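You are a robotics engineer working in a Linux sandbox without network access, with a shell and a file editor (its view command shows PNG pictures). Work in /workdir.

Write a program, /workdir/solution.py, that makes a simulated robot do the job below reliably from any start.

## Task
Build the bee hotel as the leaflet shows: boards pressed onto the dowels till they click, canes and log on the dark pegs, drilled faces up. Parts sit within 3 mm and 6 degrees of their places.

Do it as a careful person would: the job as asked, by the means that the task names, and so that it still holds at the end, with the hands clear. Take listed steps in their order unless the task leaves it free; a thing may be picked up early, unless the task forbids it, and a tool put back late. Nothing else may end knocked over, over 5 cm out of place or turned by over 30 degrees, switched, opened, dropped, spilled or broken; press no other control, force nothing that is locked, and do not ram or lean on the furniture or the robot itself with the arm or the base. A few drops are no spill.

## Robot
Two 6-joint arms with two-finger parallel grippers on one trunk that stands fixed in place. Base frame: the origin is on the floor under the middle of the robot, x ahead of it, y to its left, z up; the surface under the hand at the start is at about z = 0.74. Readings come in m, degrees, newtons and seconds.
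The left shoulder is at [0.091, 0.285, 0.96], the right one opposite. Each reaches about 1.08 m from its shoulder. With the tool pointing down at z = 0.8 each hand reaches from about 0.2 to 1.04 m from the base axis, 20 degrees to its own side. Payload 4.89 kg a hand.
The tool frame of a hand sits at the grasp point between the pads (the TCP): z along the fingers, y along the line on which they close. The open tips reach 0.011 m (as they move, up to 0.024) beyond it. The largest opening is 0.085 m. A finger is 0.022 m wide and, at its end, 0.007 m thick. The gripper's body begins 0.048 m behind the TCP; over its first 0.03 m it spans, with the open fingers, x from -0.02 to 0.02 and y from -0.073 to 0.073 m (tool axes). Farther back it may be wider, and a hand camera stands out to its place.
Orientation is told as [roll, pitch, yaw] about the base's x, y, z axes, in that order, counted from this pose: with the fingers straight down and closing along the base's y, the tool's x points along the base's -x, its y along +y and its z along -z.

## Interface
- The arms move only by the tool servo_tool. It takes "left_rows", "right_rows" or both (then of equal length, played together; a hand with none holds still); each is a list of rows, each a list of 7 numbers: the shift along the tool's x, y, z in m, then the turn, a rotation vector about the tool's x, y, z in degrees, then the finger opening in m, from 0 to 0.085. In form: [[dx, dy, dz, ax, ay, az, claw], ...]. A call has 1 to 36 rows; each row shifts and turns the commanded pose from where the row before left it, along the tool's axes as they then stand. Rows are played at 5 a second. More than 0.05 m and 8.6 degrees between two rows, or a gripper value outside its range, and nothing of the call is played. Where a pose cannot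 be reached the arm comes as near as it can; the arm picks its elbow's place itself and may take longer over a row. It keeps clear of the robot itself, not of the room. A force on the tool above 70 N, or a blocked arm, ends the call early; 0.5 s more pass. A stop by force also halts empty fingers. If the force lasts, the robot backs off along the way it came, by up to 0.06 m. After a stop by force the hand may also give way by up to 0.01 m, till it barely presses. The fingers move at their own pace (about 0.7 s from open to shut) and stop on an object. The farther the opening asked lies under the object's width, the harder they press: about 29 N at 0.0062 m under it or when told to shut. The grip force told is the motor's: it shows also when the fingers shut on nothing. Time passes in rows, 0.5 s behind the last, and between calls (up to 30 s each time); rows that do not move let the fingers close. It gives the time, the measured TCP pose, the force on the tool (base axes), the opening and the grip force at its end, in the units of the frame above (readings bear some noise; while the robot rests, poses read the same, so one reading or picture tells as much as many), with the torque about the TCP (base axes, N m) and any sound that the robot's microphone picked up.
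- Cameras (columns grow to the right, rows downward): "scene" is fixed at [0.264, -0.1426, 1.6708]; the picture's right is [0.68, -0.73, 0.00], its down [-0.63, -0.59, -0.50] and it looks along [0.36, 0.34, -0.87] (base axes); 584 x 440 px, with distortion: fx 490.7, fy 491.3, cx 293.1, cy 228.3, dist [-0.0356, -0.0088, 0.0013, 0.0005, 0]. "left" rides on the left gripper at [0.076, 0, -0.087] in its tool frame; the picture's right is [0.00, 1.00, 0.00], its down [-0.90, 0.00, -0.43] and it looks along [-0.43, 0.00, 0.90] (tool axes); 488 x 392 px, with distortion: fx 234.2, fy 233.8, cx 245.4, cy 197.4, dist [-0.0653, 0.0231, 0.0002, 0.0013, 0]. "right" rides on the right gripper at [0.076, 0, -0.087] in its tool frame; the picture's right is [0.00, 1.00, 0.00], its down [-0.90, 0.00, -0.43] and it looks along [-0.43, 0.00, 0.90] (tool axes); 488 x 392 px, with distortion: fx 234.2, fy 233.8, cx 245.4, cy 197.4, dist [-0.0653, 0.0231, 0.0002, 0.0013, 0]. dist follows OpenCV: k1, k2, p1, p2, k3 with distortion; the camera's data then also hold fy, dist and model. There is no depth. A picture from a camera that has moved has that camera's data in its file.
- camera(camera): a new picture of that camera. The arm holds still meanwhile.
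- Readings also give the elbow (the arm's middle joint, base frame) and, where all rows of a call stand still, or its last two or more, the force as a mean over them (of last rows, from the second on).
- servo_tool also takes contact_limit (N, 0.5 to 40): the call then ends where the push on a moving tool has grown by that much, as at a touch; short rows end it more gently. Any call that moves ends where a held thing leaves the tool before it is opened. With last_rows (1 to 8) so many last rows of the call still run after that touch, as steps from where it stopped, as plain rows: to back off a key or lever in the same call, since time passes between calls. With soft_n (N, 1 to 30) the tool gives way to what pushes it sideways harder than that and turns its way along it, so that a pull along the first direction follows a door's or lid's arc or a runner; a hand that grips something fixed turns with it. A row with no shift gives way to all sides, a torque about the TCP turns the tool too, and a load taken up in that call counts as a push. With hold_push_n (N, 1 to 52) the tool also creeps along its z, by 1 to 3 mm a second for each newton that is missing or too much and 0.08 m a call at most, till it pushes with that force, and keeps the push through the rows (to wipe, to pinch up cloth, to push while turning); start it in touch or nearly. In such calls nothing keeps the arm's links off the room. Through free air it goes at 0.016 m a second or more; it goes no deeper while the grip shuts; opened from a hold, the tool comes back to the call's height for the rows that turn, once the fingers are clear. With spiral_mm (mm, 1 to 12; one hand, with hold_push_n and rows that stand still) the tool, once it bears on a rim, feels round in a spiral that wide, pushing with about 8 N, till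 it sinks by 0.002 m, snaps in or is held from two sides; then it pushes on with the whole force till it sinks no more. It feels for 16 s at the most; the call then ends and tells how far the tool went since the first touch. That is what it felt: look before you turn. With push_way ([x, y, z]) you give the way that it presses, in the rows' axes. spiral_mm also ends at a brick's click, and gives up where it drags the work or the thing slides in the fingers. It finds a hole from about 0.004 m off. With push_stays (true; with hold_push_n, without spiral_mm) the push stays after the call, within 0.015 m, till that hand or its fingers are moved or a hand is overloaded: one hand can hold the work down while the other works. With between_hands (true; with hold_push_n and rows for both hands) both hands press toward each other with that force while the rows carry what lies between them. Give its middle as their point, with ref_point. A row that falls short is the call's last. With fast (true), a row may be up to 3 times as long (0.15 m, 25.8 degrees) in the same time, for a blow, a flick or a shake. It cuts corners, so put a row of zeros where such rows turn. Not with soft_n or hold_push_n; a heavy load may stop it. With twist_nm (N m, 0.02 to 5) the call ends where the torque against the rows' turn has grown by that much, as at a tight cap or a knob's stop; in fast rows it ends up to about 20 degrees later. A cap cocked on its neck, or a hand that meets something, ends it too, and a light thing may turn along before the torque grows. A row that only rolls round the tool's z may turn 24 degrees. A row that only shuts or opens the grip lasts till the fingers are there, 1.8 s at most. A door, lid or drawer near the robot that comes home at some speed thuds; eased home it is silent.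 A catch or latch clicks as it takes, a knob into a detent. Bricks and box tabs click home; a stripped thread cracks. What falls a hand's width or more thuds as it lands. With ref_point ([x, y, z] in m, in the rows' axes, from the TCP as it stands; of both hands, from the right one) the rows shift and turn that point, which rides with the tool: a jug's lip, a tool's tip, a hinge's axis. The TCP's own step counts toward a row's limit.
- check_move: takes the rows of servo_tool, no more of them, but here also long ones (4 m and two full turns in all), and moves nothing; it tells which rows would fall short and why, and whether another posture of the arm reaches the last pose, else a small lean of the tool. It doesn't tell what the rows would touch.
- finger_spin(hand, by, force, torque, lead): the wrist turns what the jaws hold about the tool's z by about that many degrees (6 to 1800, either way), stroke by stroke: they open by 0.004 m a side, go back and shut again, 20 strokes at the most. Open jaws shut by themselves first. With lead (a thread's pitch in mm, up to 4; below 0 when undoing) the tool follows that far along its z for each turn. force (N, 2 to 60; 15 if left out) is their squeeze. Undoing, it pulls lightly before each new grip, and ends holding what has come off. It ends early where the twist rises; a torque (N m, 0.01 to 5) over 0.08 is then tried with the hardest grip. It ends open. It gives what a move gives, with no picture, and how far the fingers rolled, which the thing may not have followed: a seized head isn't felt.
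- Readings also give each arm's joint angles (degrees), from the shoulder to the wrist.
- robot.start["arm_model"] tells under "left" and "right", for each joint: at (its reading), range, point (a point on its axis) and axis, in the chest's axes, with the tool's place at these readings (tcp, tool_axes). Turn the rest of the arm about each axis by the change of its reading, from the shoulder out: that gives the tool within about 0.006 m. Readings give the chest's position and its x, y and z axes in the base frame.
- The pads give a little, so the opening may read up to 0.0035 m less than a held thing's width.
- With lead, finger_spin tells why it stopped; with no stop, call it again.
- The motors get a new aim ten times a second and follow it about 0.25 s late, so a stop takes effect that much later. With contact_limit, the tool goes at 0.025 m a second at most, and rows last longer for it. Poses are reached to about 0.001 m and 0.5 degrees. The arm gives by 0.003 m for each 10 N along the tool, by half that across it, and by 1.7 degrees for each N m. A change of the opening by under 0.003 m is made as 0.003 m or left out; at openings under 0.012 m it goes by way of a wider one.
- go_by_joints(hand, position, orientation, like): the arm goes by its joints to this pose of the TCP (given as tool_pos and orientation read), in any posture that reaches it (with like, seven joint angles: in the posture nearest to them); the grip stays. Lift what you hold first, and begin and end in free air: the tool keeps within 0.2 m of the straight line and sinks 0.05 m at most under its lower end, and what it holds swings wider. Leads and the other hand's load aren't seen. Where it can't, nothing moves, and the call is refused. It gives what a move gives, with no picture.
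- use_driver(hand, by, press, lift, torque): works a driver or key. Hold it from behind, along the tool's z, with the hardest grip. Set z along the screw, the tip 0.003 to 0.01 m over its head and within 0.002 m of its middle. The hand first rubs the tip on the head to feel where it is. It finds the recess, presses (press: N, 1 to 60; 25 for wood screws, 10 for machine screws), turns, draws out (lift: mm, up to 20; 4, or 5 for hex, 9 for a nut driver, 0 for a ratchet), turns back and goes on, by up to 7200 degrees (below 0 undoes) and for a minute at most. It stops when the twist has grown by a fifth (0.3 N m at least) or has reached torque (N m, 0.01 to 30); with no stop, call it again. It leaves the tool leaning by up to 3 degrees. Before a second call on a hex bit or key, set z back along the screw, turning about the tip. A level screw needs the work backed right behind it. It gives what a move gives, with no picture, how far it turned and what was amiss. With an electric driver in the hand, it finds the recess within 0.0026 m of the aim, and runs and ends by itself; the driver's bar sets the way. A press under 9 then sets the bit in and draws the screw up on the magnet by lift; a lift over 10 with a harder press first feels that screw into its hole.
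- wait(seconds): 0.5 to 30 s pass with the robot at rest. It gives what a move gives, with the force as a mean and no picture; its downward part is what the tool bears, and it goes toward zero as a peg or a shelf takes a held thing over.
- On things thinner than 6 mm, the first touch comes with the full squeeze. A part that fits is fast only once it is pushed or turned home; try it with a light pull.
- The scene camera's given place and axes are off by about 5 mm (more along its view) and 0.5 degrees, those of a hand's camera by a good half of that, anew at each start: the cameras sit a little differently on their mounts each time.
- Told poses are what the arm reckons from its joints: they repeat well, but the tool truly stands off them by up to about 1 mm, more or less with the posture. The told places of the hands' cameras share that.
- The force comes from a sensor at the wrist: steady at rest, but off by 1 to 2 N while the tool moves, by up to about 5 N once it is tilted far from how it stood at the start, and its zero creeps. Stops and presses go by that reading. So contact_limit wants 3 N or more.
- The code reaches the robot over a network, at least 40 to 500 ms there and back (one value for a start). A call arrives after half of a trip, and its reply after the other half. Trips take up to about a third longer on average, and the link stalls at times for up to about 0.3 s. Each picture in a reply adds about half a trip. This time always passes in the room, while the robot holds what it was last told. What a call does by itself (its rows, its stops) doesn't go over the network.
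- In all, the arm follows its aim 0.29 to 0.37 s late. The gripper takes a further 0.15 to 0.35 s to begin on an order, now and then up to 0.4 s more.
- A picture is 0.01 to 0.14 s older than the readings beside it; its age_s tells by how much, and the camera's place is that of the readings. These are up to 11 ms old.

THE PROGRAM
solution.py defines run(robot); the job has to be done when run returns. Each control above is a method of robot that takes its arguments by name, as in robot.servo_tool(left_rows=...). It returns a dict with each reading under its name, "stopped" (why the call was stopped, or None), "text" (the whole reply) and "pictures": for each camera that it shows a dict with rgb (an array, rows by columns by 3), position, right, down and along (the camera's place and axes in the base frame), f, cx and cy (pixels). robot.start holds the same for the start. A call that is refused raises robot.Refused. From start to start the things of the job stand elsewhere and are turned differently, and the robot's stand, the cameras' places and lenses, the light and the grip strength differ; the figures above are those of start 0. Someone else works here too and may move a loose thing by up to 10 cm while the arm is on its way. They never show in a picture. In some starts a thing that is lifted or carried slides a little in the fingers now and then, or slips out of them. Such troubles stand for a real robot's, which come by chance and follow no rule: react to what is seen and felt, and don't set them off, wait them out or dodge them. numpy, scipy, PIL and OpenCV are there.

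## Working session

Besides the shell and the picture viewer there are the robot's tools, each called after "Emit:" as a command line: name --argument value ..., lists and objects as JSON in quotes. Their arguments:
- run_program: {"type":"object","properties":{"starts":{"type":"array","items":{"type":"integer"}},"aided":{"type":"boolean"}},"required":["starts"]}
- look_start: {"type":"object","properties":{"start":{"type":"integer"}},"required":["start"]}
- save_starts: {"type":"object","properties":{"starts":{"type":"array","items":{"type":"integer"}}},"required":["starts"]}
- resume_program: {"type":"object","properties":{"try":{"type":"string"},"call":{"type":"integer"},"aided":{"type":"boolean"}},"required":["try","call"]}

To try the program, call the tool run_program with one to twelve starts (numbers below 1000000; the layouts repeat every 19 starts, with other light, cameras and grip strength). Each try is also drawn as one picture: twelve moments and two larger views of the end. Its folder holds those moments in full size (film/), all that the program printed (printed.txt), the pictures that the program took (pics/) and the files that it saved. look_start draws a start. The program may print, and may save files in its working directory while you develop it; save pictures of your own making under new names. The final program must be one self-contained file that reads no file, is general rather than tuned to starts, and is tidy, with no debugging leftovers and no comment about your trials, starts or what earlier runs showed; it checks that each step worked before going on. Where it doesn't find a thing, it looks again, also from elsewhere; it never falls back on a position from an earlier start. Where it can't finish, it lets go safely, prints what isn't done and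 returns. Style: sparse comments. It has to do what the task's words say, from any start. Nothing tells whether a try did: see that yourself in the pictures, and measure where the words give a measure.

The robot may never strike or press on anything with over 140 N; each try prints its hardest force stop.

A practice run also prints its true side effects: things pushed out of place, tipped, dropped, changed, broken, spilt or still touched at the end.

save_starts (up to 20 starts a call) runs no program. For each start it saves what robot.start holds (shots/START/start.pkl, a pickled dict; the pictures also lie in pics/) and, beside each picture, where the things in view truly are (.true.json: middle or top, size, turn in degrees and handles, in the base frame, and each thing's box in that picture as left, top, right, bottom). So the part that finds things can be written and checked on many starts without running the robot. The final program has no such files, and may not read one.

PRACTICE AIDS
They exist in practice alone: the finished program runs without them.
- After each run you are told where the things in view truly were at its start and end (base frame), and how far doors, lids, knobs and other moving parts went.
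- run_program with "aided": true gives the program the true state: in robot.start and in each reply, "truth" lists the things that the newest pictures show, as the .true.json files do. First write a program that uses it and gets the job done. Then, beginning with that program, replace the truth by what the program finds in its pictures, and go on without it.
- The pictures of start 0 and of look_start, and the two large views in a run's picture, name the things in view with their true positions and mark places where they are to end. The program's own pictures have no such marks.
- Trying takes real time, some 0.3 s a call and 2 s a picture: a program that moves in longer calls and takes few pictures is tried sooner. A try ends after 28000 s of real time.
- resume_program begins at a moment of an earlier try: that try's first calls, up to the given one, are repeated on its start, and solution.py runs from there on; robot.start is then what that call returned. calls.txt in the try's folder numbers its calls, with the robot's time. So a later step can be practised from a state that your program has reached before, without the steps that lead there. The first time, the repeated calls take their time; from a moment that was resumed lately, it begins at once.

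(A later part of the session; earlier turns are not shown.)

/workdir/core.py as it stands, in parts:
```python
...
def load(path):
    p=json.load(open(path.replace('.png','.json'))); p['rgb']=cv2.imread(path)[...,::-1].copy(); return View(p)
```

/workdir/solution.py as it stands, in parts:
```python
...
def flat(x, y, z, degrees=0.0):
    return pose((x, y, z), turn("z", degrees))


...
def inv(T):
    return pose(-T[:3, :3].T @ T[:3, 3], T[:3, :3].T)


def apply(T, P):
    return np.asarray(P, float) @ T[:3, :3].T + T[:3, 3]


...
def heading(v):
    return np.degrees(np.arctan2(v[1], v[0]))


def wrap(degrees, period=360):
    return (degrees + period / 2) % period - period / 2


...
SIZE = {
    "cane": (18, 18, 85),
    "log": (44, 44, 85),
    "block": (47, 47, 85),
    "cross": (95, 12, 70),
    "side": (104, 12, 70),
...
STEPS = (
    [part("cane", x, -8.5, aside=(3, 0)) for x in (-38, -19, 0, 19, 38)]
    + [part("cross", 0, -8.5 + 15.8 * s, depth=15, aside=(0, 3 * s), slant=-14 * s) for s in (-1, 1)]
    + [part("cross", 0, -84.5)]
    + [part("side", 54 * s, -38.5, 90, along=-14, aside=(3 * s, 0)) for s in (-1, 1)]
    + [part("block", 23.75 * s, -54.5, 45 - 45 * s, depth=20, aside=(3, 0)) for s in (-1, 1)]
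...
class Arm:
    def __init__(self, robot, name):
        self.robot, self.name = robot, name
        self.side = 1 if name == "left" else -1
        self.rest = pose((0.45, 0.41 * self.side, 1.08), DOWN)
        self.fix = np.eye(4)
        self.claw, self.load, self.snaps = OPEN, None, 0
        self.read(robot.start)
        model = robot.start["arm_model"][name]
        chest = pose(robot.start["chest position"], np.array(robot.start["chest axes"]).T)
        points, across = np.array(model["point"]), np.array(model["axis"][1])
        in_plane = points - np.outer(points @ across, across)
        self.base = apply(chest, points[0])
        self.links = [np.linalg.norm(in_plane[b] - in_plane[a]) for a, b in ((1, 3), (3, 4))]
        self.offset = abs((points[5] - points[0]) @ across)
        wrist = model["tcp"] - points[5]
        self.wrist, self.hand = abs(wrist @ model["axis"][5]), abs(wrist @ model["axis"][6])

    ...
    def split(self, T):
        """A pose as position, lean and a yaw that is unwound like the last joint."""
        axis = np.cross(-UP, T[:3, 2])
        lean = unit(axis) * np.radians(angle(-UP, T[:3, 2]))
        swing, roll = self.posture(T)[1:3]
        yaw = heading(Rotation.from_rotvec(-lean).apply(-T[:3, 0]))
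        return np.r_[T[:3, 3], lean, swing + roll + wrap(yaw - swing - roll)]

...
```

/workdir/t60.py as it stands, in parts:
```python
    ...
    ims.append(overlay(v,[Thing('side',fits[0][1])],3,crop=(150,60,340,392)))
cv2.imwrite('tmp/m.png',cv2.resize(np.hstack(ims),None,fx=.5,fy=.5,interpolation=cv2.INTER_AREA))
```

Emit:
run_program --starts '[1036,1037,1038,1039,1040,1041,1042,1043,1044,1045,1046,1047]' --aided false

```text
start 1036: the program ran to its end; ended at 1211 s after 678 calls; force stops 0; side effects: none; picture: runs/049_start1036/film.png
truly, at the start (base frame, m): back board middle [0.677, 0.209, 0.796], turned 106.0 degrees; cross board middle [0.673, 0.414, 0.783], turned -97.0 degrees; cross board middle [0.733, 0.406, 0.783], turned -97.0 degrees; cross board middle [0.792, 0.399, 0.783], turned -97.0 degrees; side board middle [0.75, 0.061, 0.783], turned -87.0 degrees; roof board middle [0.683, 0.587, 0.798], turned -125.0 degrees; side board middle [0.753, 0.001, 0.783], turned -87.0 degrees; roof board middle [0.737, 0.549, 0.798], turned -125.0 degrees; drilled block middle [0.537, 0.027, 0.782], turned 155.0 degrees; drilled block middle [0.802, -0.218, 0.782], turned 73.0 degrees; drilled log middle [0.612, -0.07, 0.782], turned -96.0 degrees; bamboo cane middle [0.704, -0.057, 0.794], turned -90.0 degrees; bamboo cane middle [0.704, -0.105, 0.794], turned -90.0 degrees; bamboo cane middle [0.704, -0.153, 0.794], turned -90.0 degrees; bamboo cane middle [0.752, -0.057, 0.794], turned -90.0 degrees; bamboo cane middle [0.752, -0.105, 0.794], turned -90.0 degrees
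truly, at the end (base frame, m): back board middle [0.685, 0.208, 0.796], turned 109.0 degrees; cross board middle [0.708, 0.216, 0.787], turned 109.0 degrees; cross board middle [0.679, 0.205, 0.787], turned 109.0 degrees; side board middle [0.739, 0.169, 0.787], turned -71.0 degrees; roof board middle [0.658, 0.156, 0.802], turned 154.0 degrees; side board middle [0.704, 0.271, 0.787], turned -71.0 degrees; roof board middle [0.632, 0.232, 0.802], turned -116.0 degrees; drilled block middle [0.745, 0.202, 0.794], turned -161.0 degrees; drilled block middle [0.729, 0.247, 0.794], turned 109.0 degrees; drilled log middle [0.649, 0.195, 0.795], turned -47.0 degrees; bamboo cane middle [0.706, 0.174, 0.795], turned -140.0 degrees; bamboo cane middle [0.7, 0.192, 0.795], turned -121.0 degrees; bamboo cane middle [0.687, 0.229, 0.795], turned -142.0 degrees; bamboo cane middle [0.694, 0.21, 0.795], turned -129.0 degrees; bamboo cane middle [0.681, 0.246, 0.795], turned -141.0 degrees; bamboo cane middle [0.652, 0.232, 0.795], turned 14.0 degrees
The bee hotel is built.

start 1037: the program ran to its end; ended at 1475 s after 775 calls; force stops 0; side effects: none; picture: runs/049_start1037/film.png
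truly, at the start (base frame, m): back board middle [0.813, 0.237, 0.796], turned 82.0 degrees; cross board middle [0.661, 0.438, 0.783], turned -89.0 degrees; cross board middle [0.721, 0.438, 0.783], turned -89.0 degrees; cross board middle [0.781, 0.439, 0.783], turned -89.0 degrees; side board middle [0.964, 0.091, 0.783], turned -104.0 degrees; roof board middle [0.755, 0.574, 0.798], turned -93.0 degrees; side board middle [0.95, 0.033, 0.783], turned -104.0 degrees; roof board middle [0.821, 0.571, 0.798], turned -93.0 degrees; drilled block middle [0.66, 0.197, 0.782], turned -73.0 degrees; drilled block middle [0.747, 0.07, 0.782], turned -147.0 degrees; drilled log middle [0.661, -0.057, 0.782], turned 125.0 degrees; bamboo cane middle [0.779, -0.131, 0.794], turned -67.0 degrees; bamboo cane middle [0.798, -0.175, 0.794], turned -67.0 degrees; bamboo cane middle [0.817, -0.219, 0.794], turned -67.0 degrees; bamboo cane middle [0.823, -0.112, 0.794], turned -67.0 degrees; bamboo cane middle [0.842, -0.156, 0.794], turned -67.0 degrees
truly, at the end (base frame, m): back board middle [0.818, 0.235, 0.796], turned 82.0 degrees; cross board middle [0.842, 0.232, 0.787], turned -98.0 degrees; cross board middle [0.811, 0.236, 0.787], turned -98.0 degrees; cross board middle [0.901, 0.223, 0.787], turned -98.0 degrees; side board middle [0.848, 0.177, 0.787], turned -98.0 degrees; roof board middle [0.77, 0.202, 0.802], turned 127.0 degrees; side board middle [0.864, 0.283, 0.787], turned -98.0 degrees; roof board middle [0.782, 0.281, 0.802], turned -144.0 degrees; drilled block middle [0.868, 0.204, 0.794], turned -98.0 degrees; drilled block middle [0.875, 0.252, 0.794], turned -8.0 degrees; drilled log middle [0.78, 0.241, 0.795], turned 150.0 degrees; bamboo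 cane middle [0.827, 0.234, 0.795], turned 49.0 degrees; bamboo cane middle [0.824, 0.216, 0.795], turned 58.0 degrees; bamboo cane middle [0.821, 0.197, 0.795], turned 60.0 degrees; bamboo cane middle [0.831, 0.272, 0.795], turned 59.0 degrees; bamboo cane middle [0.79, 0.206, 0.795], turned -100.0 degrees
The bee hotel is built.

start 1038: the program ran to its end; ended at 1662 s after 845 calls; force stops 0; side effects: none; picture: runs/049_start1038/film.png
truly, at the start (base frame, m): back board middle [0.761, 0.197, 0.796], turned -117.0 degrees; cross board middle [0.824, 0.39, 0.783], turned -97.0 degrees; cross board middle [0.883, 0.383, 0.783], turned -97.0 degrees; cross board middle [0.943, 0.376, 0.783], turned -97.0 degrees; side board middle [0.905, 0.04, 0.783], turned -81.0 degrees; roof board middle [0.664, 0.438, 0.798], turned -119.0 degrees; side board middle [0.914, -0.019, 0.783], turned -81.0 degrees; roof board middle [0.722, 0.406, 0.798], turned -119.0 degrees; drilled block middle [0.682, -0.014, 0.782], turned 114.0 degrees; drilled block middle [0.805, 0.015, 0.782], turned -108.0 degrees; drilled log middle [0.672, -0.173, 0.782], turned -119.0 degrees; bamboo cane middle [0.796, -0.102, 0.794], turned -102.0 degrees; bamboo cane middle [0.786, -0.149, 0.794], turned -102.0 degrees; bamboo cane middle [0.777, -0.196, 0.794], turned -102.0 degrees; bamboo cane middle [0.843, -0.112, 0.794], turned -102.0 degrees; bamboo cane middle [0.833, -0.159, 0.794], turned -102.0 degrees
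truly, at the end (base frame, m): back board middle [0.758, 0.199, 0.796], turned -116.0 degrees; cross board middle [0.736, 0.21, 0.787], turned -116.0 degrees; cross board middle [0.764, 0.196, 0.787], turned -116.0 degrees; cross board middle [0.682, 0.236, 0.787], turned -116.0 degrees; side board middle [0.699, 0.168, 0.787], turned -116.0 degrees; roof board middle [0.813, 0.216, 0.802], turned 109.0 degrees; side board middle [0.747, 0.264, 0.787], turned -116.0 degrees; roof board middle [0.778, 0.144, 0.802], turned -161.0 degrees; drilled block middle [0.698, 0.202, 0.794], turned -116.0 degrees; drilled block middle [0.719, 0.245, 0.794], turned -116.0 degrees; drilled log middle [0.791, 0.182, 0.795], turned -112.0 degrees; bamboo cane middle [0.758, 0.22, 0.795], turned -17.0 degrees; bamboo cane middle [0.766, 0.237, 0.795], turned -5.0 degrees; bamboo cane middle [0.749, 0.203, 0.795], turned 4.0 degrees; bamboo cane middle [0.741, 0.186, 0.795], turned -32.0 degrees; bamboo cane middle [0.734, 0.168, 0.795], turned -15.0 degrees
part 12: the left hand did not get where it should: stopped in row 2 (left hand): the force on the tool changed by as much as was asked; the commanded pose now lies on the row's line, as far along as the tool got
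The bee hotel is built.

start 1039: the program ran to its end; ended at 1444 s after 724 calls; force stops 0; side effects: none; picture: runs/049_start1039/film.png
truly, at the start (base frame, m): back board middle [0.667, 0.104, 0.796], turned -92.0 degrees; cross board middle [0.591, 0.255, 0.783], turned -88.0 degrees; cross board middle [0.651, 0.257, 0.783], turned -88.0 degrees; cross board middle [0.711, 0.259, 0.783], turned -88.0 degrees; side board middle [0.668, -0.075, 0.783], turned -109.0 degrees; roof board middle [0.755, 0.437, 0.798], turned -117.0 degrees; side board middle [0.649, -0.132, 0.783], turned -109.0 degrees; roof board middle [0.813, 0.407, 0.798], turned -117.0 degrees; drilled block middle [0.525, 0.145, 0.782], turned 77.0 degrees; drilled block middle [0.537, -0.226, 0.782], turned 72.0 degrees; drilled log middle [0.846, -0.203, 0.782], turned 148.0 degrees; bamboo cane middle [0.652, -0.207, 0.794], turned -88.0 degrees; bamboo cane middle [0.654, -0.255, 0.794], turned -88.0 degrees; bamboo cane middle [0.655, -0.303, 0.794], turned -88.0 degrees; bamboo cane middle [0.7, -0.206, 0.794], turned -88.0 degrees; bamboo cane middle [0.702, -0.254, 0.794], turned -88.0 degrees
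truly, at the end (base frame, m): back board middle [0.662, 0.105, 0.796], turned -93.0 degrees; cross board middle [0.637, 0.106, 0.787], turned -93.0 degrees; cross board middle [0.669, 0.105, 0.787], turned -93.0 degrees; cross board middle [0.578, 0.11, 0.787], turned -93.0 degrees; side board middle [0.626, 0.161, 0.787], turned -93.0 degrees; roof board middle [0.706, 0.142, 0.802], turned 132.0 degrees; side board middle [0.62, 0.053, 0.787], turned -93.0 degrees; roof board middle [0.702, 0.063, 0.802], turned -138.0 degrees; drilled block middle [0.609, 0.132, 0.794], turned 87.0 degrees; drilled block middle [0.606, 0.085, 0.794], turned -3.0 degrees; drilled log middle [0.7, 0.103, 0.795], turned -171.0 degrees; bamboo cane middle [0.655, 0.143, 0.795], turned -145.0 degrees; bamboo cane middle [0.688, 0.137, 0.795], turned -138.0 degrees; bamboo cane middle [0.684, 0.07, 0.795], turned 34.0 degrees; bamboo cane middle [0.653, 0.105, 0.795], turned -146.0 degrees; bamboo cane middle [0.651, 0.086, 0.795], turned -146.0 degrees
The bee hotel is built.

start 1040: the program ran to its end; ended at 1336 s after 732 calls; force stops 0; side effects: none; picture: runs/049_start1040/film.png
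truly, at the start (base frame, m): back board middle [0.802, 0.191, 0.796], turned -101.0 degrees; cross board middle [0.601, 0.382, 0.783], turned -98.0 degrees; cross board middle [0.66, 0.373, 0.783], turned -98.0 degrees; cross board middle [0.719, 0.364, 0.783], turned -98.0 degrees; side board middle [0.798, 0.054, 0.783], turned -90.0 degrees; roof board middle [0.803, 0.566, 0.798], turned -118.0 degrees; side board middle [0.798, -0.006, 0.783], turned -90.0 degrees; roof board middle [0.861, 0.535, 0.798], turned -118.0 degrees; drilled block middle [0.628, 0.116, 0.782], turned -29.0 degrees; drilled block middle [0.637, 0.216, 0.782], turned 85.0 degrees; drilled log middle [0.592, -0.099, 0.782], turned 99.0 degrees; bamboo cane middle [0.744, -0.13, 0.794], turned -72.0 degrees; bamboo cane middle [0.759, -0.175, 0.794], turned -72.0 degrees; bamboo cane middle [0.774, -0.221, 0.794], turned -72.0 degrees; bamboo cane middle [0.79, -0.115, 0.794], turned -72.0 degrees; bamboo cane middle [0.805, -0.16, 0.794], turned -72.0 degrees
truly, at the end (base frame, m): back board middle [0.798, 0.192, 0.796], turned -100.0 degrees; cross board middle [0.774, 0.196, 0.787], turned -100.0 degrees; cross board middle [0.805, 0.19, 0.787], turned -100.0 degrees; cross board middle [0.715, 0.207, 0.787], turned -100.0 degrees; side board middle [0.769, 0.252, 0.787], turned -100.0 degrees; roof board middle [0.846, 0.223, 0.802], turned 125.0 degrees; side board middle [0.75, 0.145, 0.787], turned -100.0 degrees; roof board middle [0.832, 0.145, 0.802], turned -145.0 degrees; drilled block middle [0.74, 0.179, 0.794], turned 80.0 degrees; drilled block middle [0.748, 0.226, 0.794], turned 80.0 degrees; drilled log middle [0.836, 0.185, 0.795], turned 118.0 degrees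; bamboo cane middle [0.789, 0.193, 0.795], turned 38.0 degrees; bamboo cane middle [0.786, 0.175, 0.795], turned 56.0 degrees; bamboo cane middle [0.792, 0.212, 0.795], turned 59.0 degrees; bamboo cane middle [0.815, 0.154, 0.795], turned 28.0 degrees; bamboo cane middle [0.828, 0.22, 0.795], turned -118.0 degrees
part 15: the cane left the right hand
The bee hotel is built.

start 1041: the program ran to its end; ended at 1558 s after 779 calls; force stops 0; side effects: none; picture: runs/049_start1041/film.png
truly, at the start (base frame, m): back board middle [0.825, 0.219, 0.796], turned -172.0 degrees; cross board middle [0.626, 0.409, 0.783], turned -96.0 degrees; cross board middle [0.686, 0.403, 0.783], turned -96.0 degrees; cross board middle [0.745, 0.397, 0.783], turned -96.0 degrees; side board middle [0.877, 0.073, 0.783], turned -82.0 degrees; roof board middle [0.823, 0.57, 0.798], turned -125.0 degrees; side board middle [0.886, 0.013, 0.783], turned -82.0 degrees; roof board middle [0.877, 0.532, 0.798], turned -125.0 degrees; drilled block middle [0.653, 0.08, 0.782], turned -95.0 degrees; drilled block middle [0.653, 0.255, 0.782], turned -176.0 degrees; drilled log middle [0.642, -0.146, 0.782], turned 102.0 degrees; bamboo cane middle [0.758, -0.099, 0.794], turned -99.0 degrees; bamboo cane middle [0.751, -0.146, 0.794], turned -99.0 degrees; bamboo cane middle [0.743, -0.193, 0.794], turned -99.0 degrees; bamboo cane middle [0.806, -0.106, 0.794], turned -99.0 degrees; bamboo cane middle [0.798, -0.154, 0.794], turned -99.0 degrees
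truly, at the end (base frame, m): back board middle [0.825, 0.22, 0.796], turned -173.0 degrees; cross board middle [0.822, 0.244, 0.787], turned -173.0 degrees; cross board middle [0.826, 0.213, 0.787], turned -173.0 degrees; cross board middle [0.814, 0.304, 0.787], turned -173.0 degrees; side board middle [0.874, 0.266, 0.787], turned -173.0 degrees; roof board middle [0.87, 0.183, 0.802], turned -128.0 degrees; side board middle [0.767, 0.251, 0.787], turned 7.0 degrees; roof board middle [0.791, 0.173, 0.802], turned 143.0 degrees; drilled block middle [0.795, 0.271, 0.794], turned -82.0 degrees; drilled block middle [0.842, 0.277, 0.794], turned 97.0 degrees; drilled log middle [0.83, 0.182, 0.795], turned 49.0 degrees; bamboo cane middle [0.862, 0.233, 0.795], turned -61.0 degrees; bamboo cane middle [0.795, 0.192, 0.795], turned -88.0 degrees; bamboo cane middle [0.862, 0.201, 0.795], turned -32.0 degrees; bamboo cane middle [0.824, 0.229, 0.795], turned -70.0 degrees; bamboo cane middle [0.805, 0.226, 0.795], turned -60.0 degrees
part 9: the left hand did not get where it should: stopped in row 1 (left hand): the held thing left the tool; the commanded pose is now the measured one
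part 17: the roof has slid too far in the fingers
The bee hotel is built.

start 1042: the program ran to its end; ended at 1436 s after 728 calls; force stops 0; side effects: none; picture: runs/049_start1042/film.png
truly, at the start (base frame, m): back board middle [0.816, 0.233, 0.796], turned 84.0 degrees; cross board middle [0.714, 0.421, 0.783], turned -89.0 degrees; cross board middle [0.774, 0.422, 0.783], turned -89.0 degrees; cross board middle [0.834, 0.422, 0.783], turned -89.0 degrees; side board middle [0.855, 0.074, 0.783], turned -87.0 degrees; roof board middle [0.739, 0.571, 0.798], turned -109.0 degrees; side board middle [0.858, 0.014, 0.783], turned -87.0 degrees; roof board middle [0.802, 0.55, 0.798], turned -109.0 degrees; drilled block middle [0.641, 0.208, 0.782], turned 82.0 degrees; drilled block middle [0.64, -0.037, 0.782], turned -111.0 degrees; drilled log middle [0.68, 0.067, 0.782], turned 54.0 degrees; bamboo cane middle [0.769, -0.077, 0.794], turned -116.0 degrees; bamboo cane middle [0.747, -0.12, 0.794], turned -116.0 degrees; bamboo cane middle [0.726, -0.163, 0.794], turned -116.0 degrees; bamboo cane middle [0.812, -0.099, 0.794], turned -116.0 degrees; bamboo cane middle [0.79, -0.142, 0.794], turned -116.0 degrees
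truly, at the end (base frame, m): back board middle [0.821, 0.23, 0.796], turned 84.0 degrees; cross board middle [0.846, 0.227, 0.787], turned -96.0 degrees; cross board middle [0.814, 0.231, 0.787], turned -96.0 degrees; cross board middle [0.906, 0.221, 0.787], turned -96.0 degrees; side board middle [0.855, 0.172, 0.787], turned -96.0 degrees; roof board middle [0.776, 0.194, 0.802], turned 129.0 degrees; side board middle [0.865, 0.28, 0.787], turned 84.0 degrees; roof board middle [0.783, 0.274, 0.802], turned -141.0 degrees; drilled block middle [0.873, 0.2, 0.794], turned 84.0 degrees; drilled block middle [0.877, 0.247, 0.794], turned -6.0 degrees; drilled log middle [0.784, 0.233, 0.795], turned 64.0 degrees; bamboo cane middle [0.826, 0.191, 0.795], turned 174.0 degrees; bamboo cane middle [0.828, 0.21, 0.795], turned 170.0 degrees; bamboo cane middle [0.832, 0.248, 0.795], turned 6.0 degrees; bamboo cane middle [0.834, 0.267, 0.795], turned -7.0 degrees; bamboo cane middle [0.794, 0.199, 0.795], turned -137.0 degrees
The bee hotel is built.

start 1043: the program ran to its end; ended at 1765 s after 846 calls; force stops 0; side effects: none; picture: runs/049_start1043/film.png
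truly, at the start (base frame, m): back board middle [0.714, 0.306, 0.796], turned 103.0 degrees; cross board middle [0.704, 0.502, 0.783], turned -98.0 degrees; cross board middle [0.764, 0.494, 0.783], turned -98.0 degrees; cross board middle [0.823, 0.486, 0.783], turned -98.0 degrees; side board middle [0.89, 0.129, 0.783], turned -100.0 degrees; roof board middle [0.701, 0.631, 0.798], turned -91.0 degrees; side board middle [0.879, 0.07, 0.783], turned -100.0 degrees; roof board middle [0.767, 0.629, 0.798], turned -91.0 degrees; drilled block middle [0.729, -0.005, 0.782], turned 75.0 degrees; drilled block middle [0.767, 0.096, 0.782], turned -165.0 degrees; drilled log middle [0.626, -0.117, 0.782], turned -68.0 degrees; bamboo cane middle [0.859, -0.024, 0.794], turned -106.0 degrees; bamboo cane middle [0.846, -0.07, 0.794], turned -106.0 degrees; bamboo cane middle [0.832, -0.116, 0.794], turned -106.0 degrees; bamboo cane middle [0.906, -0.037, 0.794], turned -106.0 degrees; bamboo cane middle [0.892, -0.083, 0.794], turned -106.0 degrees
truly, at the end (base frame, m): back board middle [0.721, 0.305, 0.796], turned 103.0 degrees; cross board middle [0.745, 0.311, 0.787], turned 103.0 degrees; cross board middle [0.714, 0.304, 0.787], turned 103.0 degrees; cross board middle [0.804, 0.324, 0.787], turned 103.0 degrees; side board middle [0.771, 0.261, 0.787], turned -77.0 degrees; roof board middle [0.689, 0.257, 0.802], turned 148.0 degrees; side board middle [0.747, 0.367, 0.787], turned -77.0 degrees; roof board middle [0.671, 0.335, 0.802], turned -123.0 degrees; drilled block middle [0.78, 0.293, 0.794], turned 103.0 degrees; drilled block middle [0.769, 0.341, 0.794], turned 103.0 degrees; drilled log middle [0.685, 0.297, 0.795], turned -25.0 degrees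; bamboo cane middle [0.725, 0.326, 0.795], turned -145.0 degrees; bamboo cane middle [0.734, 0.288, 0.795], turned -156.0 degrees; bamboo cane middle [0.738, 0.27, 0.795], turned -179.0 degrees; bamboo cane middle [0.705, 0.268, 0.795], turned 171.0 degrees; bamboo cane middle [0.721, 0.344, 0.795], turned -135.0 degrees
part 14: the cane left the right hand
The bee hotel is built.

start 1044: the program ran to its end; ended at 1379 s after 791 calls; force stops 0; side effects: none; picture: runs/049_start1044/film.png
truly, at the start (base frame, m): back board middle [0.646, 0.117, 0.796], turned 103.0 degrees; cross board middle [0.801, 0.32, 0.783], turned -75.0 degrees; cross board middle [0.859, 0.335, 0.783], turned -75.0 degrees; cross board middle [0.917, 0.351, 0.783], turned -75.0 degrees; side board middle [0.89, 0.011, 0.783], turned -118.0 degrees; roof board middle [0.64, 0.413, 0.798], turned -123.0 degrees; side board middle [0.862, -0.042, 0.783], turned -118.0 degrees; roof board middle [0.695, 0.377, 0.798], turned -123.0 degrees; drilled block middle [0.81, 0.207, 0.782], turned 157.0 degrees; drilled block middle [0.973, -0.312, 0.782], turned -130.0 degrees; drilled log middle [0.658, -0.146, 0.782], turned 116.0 degrees; bamboo cane middle [0.755, -0.122, 0.794], turned -92.0 degrees; bamboo cane middle [0.753, -0.17, 0.794], turned -92.0 degrees; bamboo cane middle [0.752, -0.218, 0.794], turned -92.0 degrees; bamboo cane middle [0.803, -0.124, 0.794], turned -92.0 degrees; bamboo cane middle [0.801, -0.172, 0.794], turned -92.0 degrees
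truly, at the end (base frame, m): back board middle [0.649, 0.116, 0.796], turned 102.0 degrees; cross board middle [0.673, 0.121, 0.787], turned -78.0 degrees; cross board middle [0.642, 0.114, 0.787], turned -78.0 degrees; side board middle [0.676, 0.177, 0.787], turned -78.0 degrees; roof board middle [0.617, 0.068, 0.802], turned 148.0 degrees; side board middle [0.699, 0.071, 0.787], turned -78.0 degrees; roof board middle [0.6, 0.146, 0.802], turned -123.0 degrees; drilled block middle [0.708, 0.104, 0.794], turned -168.0 degrees; drilled block middle [0.697, 0.15, 0.794], turned -167.0 degrees; drilled log middle [0.612, 0.108, 0.795], turned 166.0 degrees; bamboo cane middle [0.662, 0.099, 0.795], turned -157.0 degrees; bamboo cane middle [0.654, 0.136, 0.795], turned -158.0 degrees; bamboo cane middle [0.65, 0.155, 0.795], turned -135.0 degrees; bamboo cane middle [0.658, 0.118, 0.795], turned -156.0 degrees; bamboo cane middle [0.619, 0.143, 0.795], turned 13.0 degrees; bamboo cane middle [0.633, 0.078, 0.795], turned -119.0 degrees
The bee hotel is built.

start 1045: the program ran to its end; ended at 1266 s after 586 calls; force stops 0; side effects: none; picture: runs/049_start1045/film.png
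truly, at the start (base frame, m): back board middle [0.677, 0.28, 0.796], turned -78.0 degrees; cross board middle [0.701, 0.496, 0.783], turned -108.0 degrees; cross board middle [0.758, 0.478, 0.783], turned -108.0 degrees; cross board middle [0.815, 0.459, 0.783], turned -108.0 degrees; side board middle [0.723, 0.13, 0.783], turned -85.0 degrees; roof board middle [0.576, 0.649, 0.798], turned -108.0 degrees; side board middle [0.728, 0.07, 0.783], turned -85.0 degrees; roof board middle [0.639, 0.629, 0.798], turned -108.0 degrees; drilled block middle [0.831, 0.256, 0.782], turned -16.0 degrees; drilled block middle [0.516, 0.133, 0.782], turned -164.0 degrees; drilled log middle [0.592, 0.094, 0.782], turned -152.0 degrees; bamboo cane middle [0.617, -0.03, 0.794], turned -99.0 degrees; bamboo cane middle [0.61, -0.078, 0.794], turned -99.0 degrees; bamboo cane middle [0.603, -0.125, 0.794], turned -99.0 degrees; bamboo cane middle [0.665, -0.037, 0.794], turned -99.0 degrees; bamboo cane middle [0.658, -0.085, 0.794], turned -99.0 degrees
truly, at the end (base frame, m): back board middle [0.672, 0.282, 0.796], turned -77.0 degrees; cross board middle [0.648, 0.276, 0.787], turned 103.0 degrees; cross board middle [0.679, 0.283, 0.787], turned 103.0 degrees; cross board middle [0.589, 0.263, 0.787], turned 102.0 degrees; side board middle [0.646, 0.221, 0.787], turned -77.0 degrees; roof board middle [0.704, 0.33, 0.802], turned 147.0 degrees; side board middle [0.622, 0.326, 0.787], turned -78.0 degrees; roof board middle [0.722, 0.252, 0.802], turned -122.0 degrees; drilled block middle [0.613, 0.293, 0.794], turned 13.0 degrees; drilled block middle [0.624, 0.246, 0.794], turned 103.0 degrees; drilled log middle [0.709, 0.29, 0.795], turned -125.0 degrees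; bamboo cane middle [0.659, 0.298, 0.795], turned -137.0 degrees; bamboo cane middle [0.672, 0.243, 0.795], turned -146.0 degrees; bamboo cane middle [0.668, 0.262, 0.795], turned -124.0 degrees; bamboo cane middle [0.663, 0.28, 0.795], turned -138.0 degrees; bamboo cane middle [0.703, 0.255, 0.795], turned 7.0 degrees
The bee hotel is built.

start 1046: the program ran to its end; ended at 1789 s after 923 calls; force stops 0; side effects: none; picture: runs/049_start1046/film.png
truly, at the start (base frame, m): back board middle [0.832, 0.268, 0.796], turned 4.0 degrees; cross board middle [0.615, 0.428, 0.783], turned -89.0 degrees; cross board middle [0.675, 0.43, 0.783], turned -89.0 degrees; cross board middle [0.735, 0.431, 0.783], turned -89.0 degrees; side board middle [0.704, 0.107, 0.783], turned -78.0 degrees; roof board middle [0.774, 0.594, 0.798], turned -128.0 degrees; side board middle [0.716, 0.048, 0.783], turned -78.0 degrees; roof board middle [0.826, 0.554, 0.798], turned -128.0 degrees; drilled block middle [0.921, 0.035, 0.782], turned 62.0 degrees; drilled block middle [0.644, -0.031, 0.782], turned -50.0 degrees; drilled log middle [0.669, 0.284, 0.782], turned -135.0 degrees; bamboo cane middle [0.732, -0.034, 0.794], turned -101.0 degrees; bamboo cane middle [0.723, -0.081, 0.794], turned -101.0 degrees; bamboo cane middle [0.713, -0.128, 0.794], turned -101.0 degrees; bamboo cane middle [0.779, -0.043, 0.794], turned -101.0 degrees; bamboo cane middle [0.77, -0.09, 0.794], turned -101.0 degrees
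truly, at the end (base frame, m): back board middle [0.831, 0.264, 0.796], turned 3.0 degrees; cross board middle [0.833, 0.239, 0.787], turned -177.0 degrees; cross board middle [0.831, 0.271, 0.787], turned -177.0 degrees; cross board middle [0.836, 0.18, 0.787], turned -177.0 degrees; side board middle [0.78, 0.222, 0.787], turned 3.0 degrees; roof board middle [0.789, 0.304, 0.802], turned -132.0 degrees; side board middle [0.887, 0.228, 0.787], turned -177.0 degrees; roof board middle [0.869, 0.308, 0.802], turned 138.0 degrees; drilled block middle [0.857, 0.211, 0.794], turned 93.0 degrees; drilled block middle [0.81, 0.208, 0.794], turned -87.0 degrees; drilled log middle [0.829, 0.302, 0.795], turned 129.0 degrees; bamboo cane middle [0.813, 0.254, 0.795], turned -68.0 degrees; bamboo cane middle [0.794, 0.253, 0.795], turned -44.0 degrees; bamboo cane middle [0.832, 0.255, 0.795], turned -64.0 degrees; bamboo cane middle [0.85, 0.256, 0.795], turned -53.0 degrees; bamboo cane middle [0.869, 0.257, 0.795], turned -53.0 degrees
part 6: the cross has slid too far in the fingers
part 6: the cross left the left hand
part 9: something hangs on the side
part 13: the left hand did not get hold of the log
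part 14: the cane left the right hand
part 16: the roof left the left hand
The bee hotel is built.

start 1047: the program ran to its end; ended at 1250 s after 707 calls; force stops 0; side effects: none; picture: runs/049_start1047/film.png
truly, at the start (base frame, m): back board middle [0.819, 0.183, 0.796], turned 102.0 degrees; cross board middle [0.699, 0.377, 0.783], turned -98.0 degrees; cross board middle [0.758, 0.369, 0.783], turned -98.0 degrees; cross board middle [0.818, 0.361, 0.783], turned -98.0 degrees; side board middle [0.73, 0.045, 0.783], turned -91.0 degrees; roof board middle [0.613, 0.543, 0.798], turned -88.0 degrees; side board middle [0.729, -0.015, 0.783], turned -91.0 degrees; roof board middle [0.679, 0.545, 0.798], turned -88.0 degrees; drilled block middle [0.622, 0.165, 0.782], turned -150.0 degrees; drilled block middle [0.815, -0.282, 0.782], turned 160.0 degrees; drilled log middle [0.628, -0.09, 0.782], turned 136.0 degrees; bamboo cane middle [0.695, -0.102, 0.794], turned -91.0 degrees; bamboo cane middle [0.694, -0.15, 0.794], turned -91.0 degrees; bamboo cane middle [0.693, -0.198, 0.794], turned -91.0 degrees; bamboo cane middle [0.743, -0.103, 0.794], turned -91.0 degrees; bamboo cane middle [0.742, -0.151, 0.794], turned -91.0 degrees
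truly, at the end (base frame, m): back board middle [0.825, 0.183, 0.796], turned 102.0 degrees; cross board middle [0.849, 0.189, 0.787], turned 102.0 degrees; cross board middle [0.818, 0.182, 0.787], turned 102.0 degrees; cross board middle [0.908, 0.202, 0.787], turned 103.0 degrees; side board middle [0.875, 0.139, 0.787], turned -78.0 degrees; roof board middle [0.793, 0.135, 0.802], turned 148.0 degrees; side board middle [0.851, 0.245, 0.787], turned -78.0 degrees; roof board middle [0.775, 0.213, 0.802], turned -123.0 degrees; drilled block middle [0.883, 0.172, 0.794], turned -167.0 degrees; drilled block middle [0.873, 0.219, 0.794], turned -168.0 degrees; drilled log middle [0.788, 0.175, 0.795], turned -178.0 degrees; bamboo cane middle [0.842, 0.148, 0.795], turned -129.0 degrees; bamboo cane middle [0.838, 0.167, 0.795], turned -129.0 degrees; bamboo cane middle [0.83, 0.204, 0.795], turned -130.0 degrees; bamboo cane middle [0.834, 0.185, 0.795], turned -133.0 degrees; bamboo cane middle [0.809, 0.146, 0.795], turned -117.0 degrees
The bee hotel is built.
```

```bash
cd /workdir && export OMP_NUM_THREADS=1 && cmp solution.py runs/049_start1036/solution.py && echo same; cat > tmp/ends.txt <<'EOF'
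1036 back .685 .208 .796 109;cross .708 .216 .787 109;cross .679 .205 .787 109;side .739 .169 .787 -71;roof .658 .156 .802 154;side .704 .271 .787 -71;roof .632 .232 .802 -116;block .745 .202 .794 -161;block .729 .247 .794 109;log .649 .195 .795;cane .706 .174 .795;cane .7 .192 .795;cane .687 .229 .795;cane .694 .21 .795;cane .681 .246 .795;cane .652 .232 .795
1037 back .818 .235 .796 82;cross .842 .232 .787 -98;cross .811 .236 .787 -98;cross .901 .223 .787 -98;side .848 .177 .787 -98;roof .77 .202 .802 127;side .864 .283 .787 -98;roof .782 .281 .802 -144;block .868 .204 .794 -98;block .875 .252 .794 -8;log .78 .241 .795;cane .827 .234 .795;cane .824 .216 .795;cane .821 .197 .795;cane .831 .272 .795;cane .79 .206 .795
1038 back .758 .199 .796 -116;cross .736 .21 .787 -116;cross .764 .196 .787 -116;cross .682 .236 .787 -116;side .699 .168 .787 -116;roof .813 .216 .802 109;side .747 .264 .787 -116;roof .778 .144 .802 -161;block .698 .202 .794 -116;block .719 .245 .794 -116;log .791 .182 .795;cane .758 .22 .795;cane .766 .237 .795;cane .749 .203 .795;cane .741 .186 .795;cane .734 .168 .795
1039 back .662 .105 .796 -93;cross .637 .106 .787 -93;cross .669 .105 .787 -93;cross .578 .11 .787 -93;side .626 .161 .787 -93;roof .706 .142 .802 132;side .62 .053 .787 -93;roof .702 .063 .802 -138;block .609 .132 .794 87;block .606 .085 .794 -3;log .7 .103 .795;cane .655 .143 .795;cane .688 .137 .795;cane .684 .07 .795;cane .653 .105 .795;cane .651 .086 .795
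1040 back .798 .192 .796 -100;cross .774 .196 .787 -100;cross .805 .19 .787 -100;cross .715 .207 .787 -100;side .769 .252 .787 -100;roof .846 .223 .802 125;side .75 .145 .787 -100;roof .832 .145 .802 -145;block .74 .179 .794 80;block .748 .226 .794 80;log .836 .185 .795;cane .789 .193 .795;cane .786 .175 .795;cane .792 .212 .795;cane .815 .154 .795;cane .828 .22 .795
1041 back .825 .22 .796 -173;cross .822 .244 .787 -173;cross .826 .213 .787 -173;cross .814 .304 .787 -173;side .874 .266 .787 -173;roof .87 .183 .802 -128;side .767 .251 .787 7;roof .791 .173 .802 143;block .795 .271 .794 -82;block .842 .277 .794 97;log .83 .182 .795;cane .862 .233 .795;cane .795 .192 .795;cane .862 .201 .795;cane .824 .229 .795;cane .805 .226 .795
1042 back .821 .23 .796 84;cross .846 .227 .787 -96;cross .814 .231 .787 -96;cross .906 .221 .787 -96;side .855 .172 .787 -96;roof .776 .194 .802 129;side .865 .28 .787 84;roof .783 .274 .802 -141;block .873 .2 .794 84;block .877 .247 .794 -6;log .784 .233 .795;cane .826 .191 .795;cane .828 .21 .795;cane .832 .248 .795;cane .834 .267 .795;cane .794 .199 .795
1043 back .721 .305 .796 103;cross .745 .311 .787 103;cross .714 .304 .787 103;cross .804 .324 .787 103;side .771 .261 .787 -77;roof .689 .257 .802 148;side .747 .367 .787 -77;roof .671 .335 .802 -123;block .78 .293 .794 103;block .769 .341 .794 103;log .685 .297 .795;cane .725 .326 .795;cane .734 .288 .795;cane .738 .27 .795;cane .705 .268 .795;cane .721 .344 .795
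1044 back .649 .116 .796 102;cross .673 .121 .787 -78;cross .642 .114 .787 -78;side .676 .177 .787 -78;roof .617 .068 .802 148;side .699 .071 .787 -78;roof .6 .146 .802 -123;block .708 .104 .794 -168;block .697 .15 .794 -167;log .612 .108 .795;cane .662 .099 .795;cane .654 .136 .795;cane .65 .155 .795;cane .658 .118 .795;cane .619 .143 .795;cane .633 .078 .795
1045 back .672 .282 .796 -77;cross .648 .276 .787 103;cross .679 .283 .787 103;cross .589 .263 .787 102;side .646 .221 .787 -77;roof .704 .33 .802 147;side .622 .326 .787 -78;roof .722 .252 .802 -122;block .613 .293 .794 13;block .624 .246 .794 103;log .709 .29 .795;cane .659 .298 .795;cane .672 .243 .795;cane .668 .262 .795;cane .663 .28 .795;cane .703 .255 .795
1046 back .831 .264 .796 3;cross .833 .239 .787 -177;cross .831 .271 .787 -177;cross .836 .18 .787 -177;side .78 .222 .787 3;roof .789 .304 .802 -132;side .887 .228 .787 -177;roof .869 .308 .802 138;block .857 .211 .794 93;block .81 .208 .794 -87;log .829 .302 .795;cane .813 .254 .795;cane .794 .253 .795;cane .832 .255 .795;cane .85 .256 .795;cane .869 .257 .795
1047 back .825 .183 .796 102;cross .849 .189 .787 102;cross .818 .182 .787 102;cross .908 .202 .787 103;side .875 .139 .787 -78;roof .793 .135 .802 148;side .851 .245 .787 -78;roof .775 .213 .802 -123;block .883 .172 .794 -167;block .873 .219 .794 -168;log .788 .175 .795;cane .842 .148 .795;cane .838 .167 .795;cane .83 .204 .795;cane .834 .185 .795;cane .809 .146 .795
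EOF
python3 - <<'EOF'
import importlib.util,numpy as np,glob,cv2,json
sp=importlib.util.spec_from_file_location('s','tmp/clean_049.py'); s=importlib.util.module_from_spec(sp); sp.loader.exec_module(s)
tiles=[]
for l in open('tmp/ends.txt'):
    n,rest=l.split(' ',1); it=[x.split() for x in rest.split(';')]
    b=list(map(float,it[0][1:])); H=s.flat(b[0],b[1],0.752,b[3]); worst=[]; ang=[]
    for k,*v in it[1:]:
        v=list(map(float,v)); P=s.apply(s.inv(H),v[:3])
        d,st=min(((np.linalg.norm(P-s.apply(t.place,(0,0,s.SIZE[k][2]/2000))),i) for i,t in enumerate(s.STEPS) if t.kind==k))
        worst.append((round(d*1000,1),k,st))
        if len(v)>3: ang.append(abs(s.wrap(v[3]-b[3]-s.heading(s.STEPS[st].place[:3,0]),90)))
    print(n,'worst',max(worst),'distinct',len({w[2] for w in worst}),'angle',round(max(ang),1))
    f=sorted(glob.glob(f'runs/049_start{n}/pics/*_left.png'),key=lambda f:int(f.split('/')[-1].split('_')[0]))[-1]
    p=json.load(open(f[:-3]+'json')); d=np.array([b[0],b[1],0.83])-p['position']
    u=int(p['cx']+p['f']*(d@p['right'])/(d@p['along'])); v=int(p['cy']+p['f']*(d@p['down'])/(d@p['along']))
    im=cv2.copyMakeBorder(cv2.imread(f),200,200,200,200,0)[v+30:v+370,u+30:u+370]
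    im=cv2.resize(im,(420,420),interpolation=cv2.INTER_CUBIC); cv2.putText(im,n,(5,22),0,0.8,(0,255,255),2); tiles.append(im)
cv2.imwrite('tmp/m.png',np.vstack([np.hstack(tiles[i:i+4]) for i in (0,4,8)]))
EOF
```

```text
same
1036 worst (np.float64(1.6), 'block', 10) distinct 15 angle 0.0
1037 worst (np.float64(1.2), 'cane', 13) distinct 15 angle 1.0
1038 worst (np.float64(1.5), 'log', 12) distinct 15 angle 0.0
1039 worst (np.float64(1.7), 'cane', 3) distinct 15 angle 0.0
1040 worst (np.float64(1.6), 'cane', 14) distinct 15 angle 0.0
1041 worst (np.float64(1.5), 'cane', 13) distinct 15 angle 1.0
1042 worst (np.float64(1.6), 'roof', 15) distinct 15 angle 0.0
1043 worst (np.float64(1.5), 'log', 12) distinct 15 angle 1.0
1044 worst (np.float64(1.3), 'roof', 15) distinct 15 angle 1.0
1045 worst (np.float64(0.9), 'log', 12) distinct 15 angle 1.0
1046 worst (np.float64(1.2), 'side', 8) distinct 15 angle 0.0
1047 worst (np.float64(1.6), 'block', 11) distinct 15 angle 1.0
```

View /workdir/tmp/m.png

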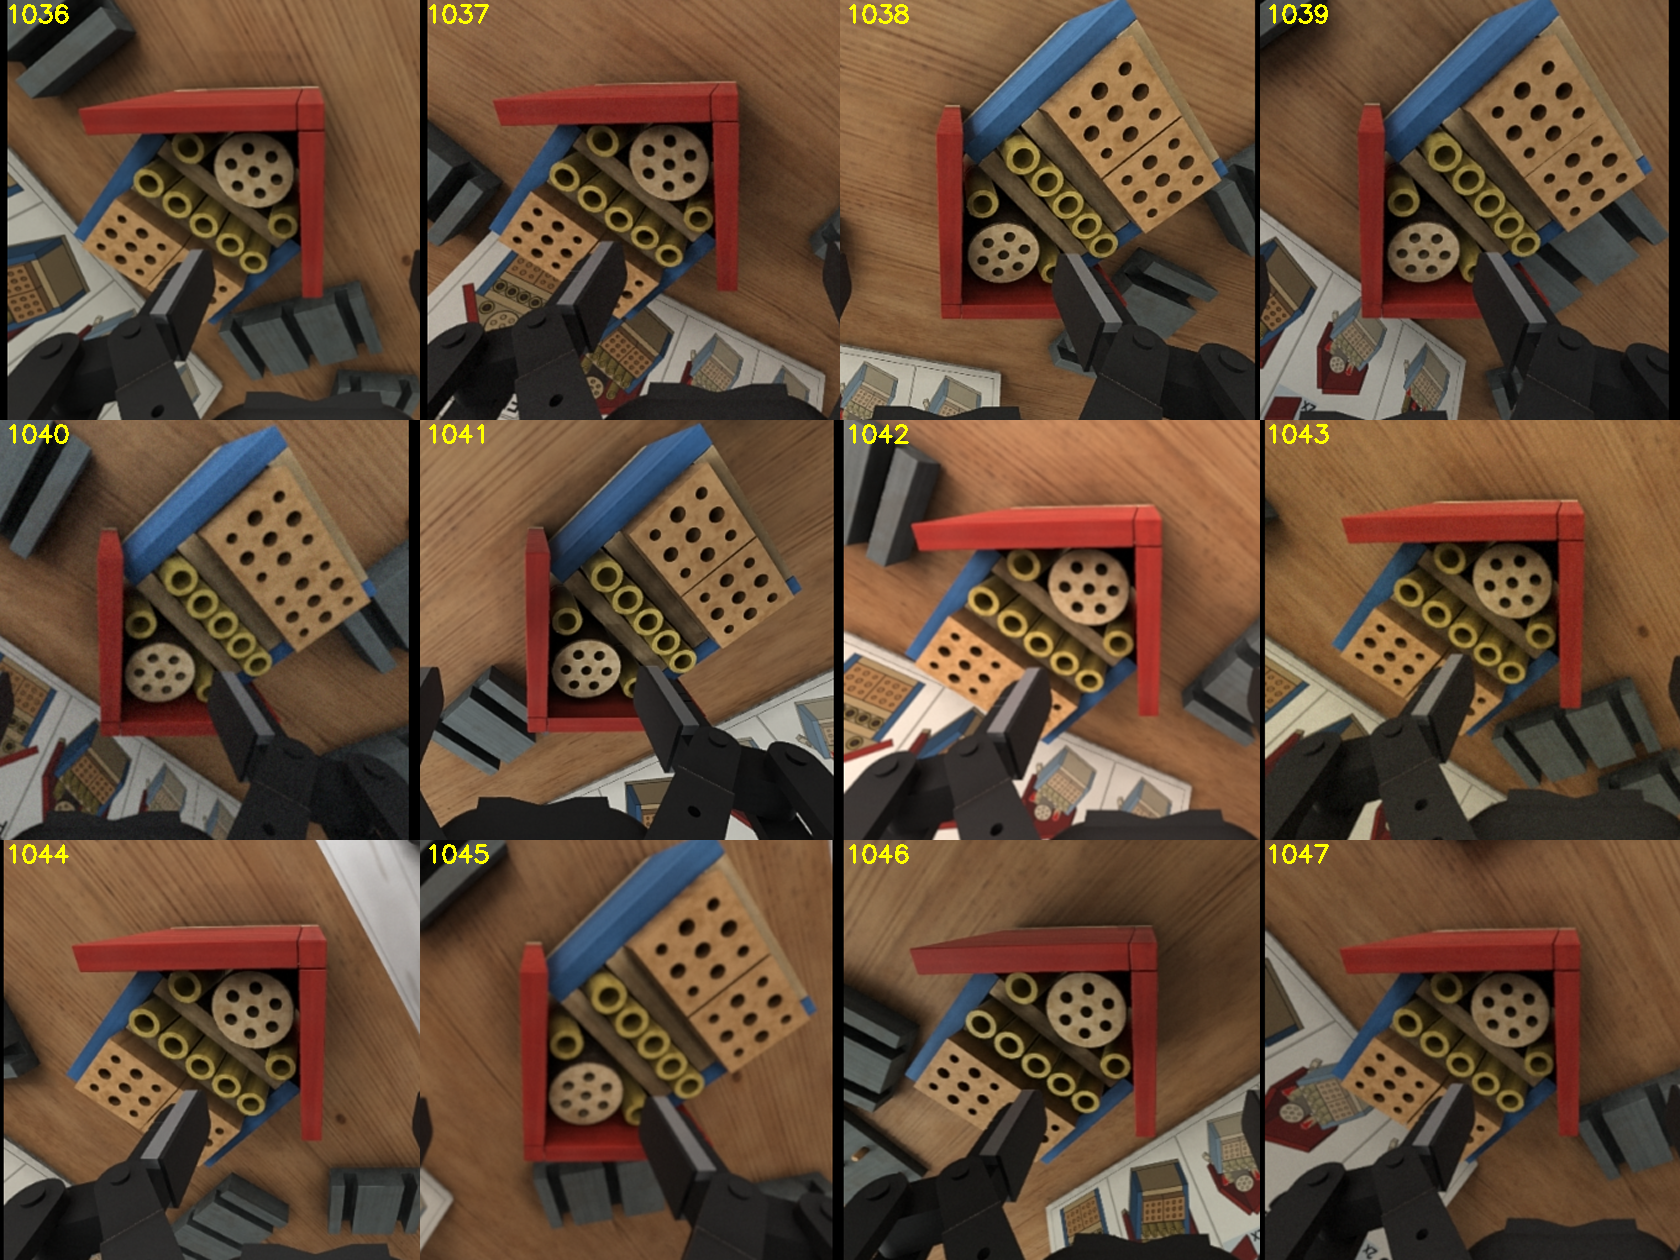

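```bash
cd /workdir && export OMP_NUM_THREADS=1 && python3 - <<'EOF'
import glob,json,numpy as np
for d in ('049_start1041','049_start1046'):
    fs=sorted(glob.glob(f'runs/{d}/pics/*.png'),key=lambda f:int(f.split('/')[-1].split('_')[0]))
    calls=[l.split() for l in open(f'runs/{d}/calls.txt')]; cams=[c for c in calls if c[3]=='camera']
    fs=[f for f in fs if not f.split('/')[-1].startswith('000')]
    print(d,' '.join('%s:%s(%.2f,%.2f)'%(c[0],f.split('_')[-1][0],*json.load(open(f[:-3]+'json'))['position'][:2]) for f,c in zip(fs,cams) if 280<int(c[0])<560))
EOF
```

```text
049_start1041 289:l(0.75,0.22) 297:l(0.81,0.32) 300:l(0.68,0.33) 307:l(0.69,0.36) 310:l(0.75,0.20) 314:l(0.75,0.20) 330:l(0.75,0.22) 338:l(0.82,0.28) 341:l(0.74,0.32) 348:l(0.70,0.36) 351:l(0.74,0.29) 355:l(0.74,0.29) 374:l(0.74,0.29) 377:l(0.79,0.06) 384:l(0.76,0.27) 387:l(0.87,0.35) 391:l(0.87,0.35) 409:l(0.87,0.34) 418:r(0.78,-0.01) 427:r(0.83,-0.01) 437:l(0.74,0.16) 444:l(0.74,0.27) 447:l(0.75,0.33) 451:l(0.75,0.33) 468:l(0.75,0.32) 471:l(0.58,0.25) 478:l(0.72,0.27) 481:l(0.83,0.35) 485:l(0.83,0.35) 505:l(0.83,0.35) 508:l(0.58,0.09) 515:l(0.60,0.12) 518:l(0.72,0.26) 522:l(0.72,0.26) 542:l(0.72,0.26) 545:l(0.58,-0.11) 552:l(0.76,0.17) 555:l(0.82,0.26) 559:l(0.82,0.26)
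049_start1046 287:l(0.75,0.25) 295:l(0.83,0.31) 298:l(0.68,0.35) 305:l(0.69,0.42) 308:l(0.75,0.27) 312:l(0.75,0.27) 334:l(0.75,0.25) 342:l(0.82,0.36) 345:l(0.73,0.35) 352:l(0.70,0.11) 355:l(0.76,0.18) 359:l(0.76,0.18) 376:l(0.76,0.18) 379:l(0.64,0.10) 391:l(0.73,0.26) 394:l(0.70,0.12) 397:l(0.55,0.19) 400:l(0.60,0.00) 403:l(0.77,0.25) 406:l(0.62,0.23) 409:l(0.56,0.10) 412:l(0.63,-0.04) 416:l(0.76,0.12) 423:l(0.71,0.32) 426:l(0.77,0.28) 430:l(0.77,0.28) 445:l(0.77,0.30) 448:l(0.65,0.04) 455:l(0.71,0.33) 458:l(0.88,0.30) 462:l(0.88,0.30) 475:l(0.89,0.31) 478:l(0.59,0.03) 485:l(0.71,0.34) 488:l(0.81,0.29) 492:l(0.81,0.29) 509:l(0.80,0.29) 512:l(0.82,0.09) 521:l(0.74,0.12) 530:l(0.76,0.12) 537:l(0.69,0.11) 540:l(0.78,0.21) 544:l(0.78,0.21)
```

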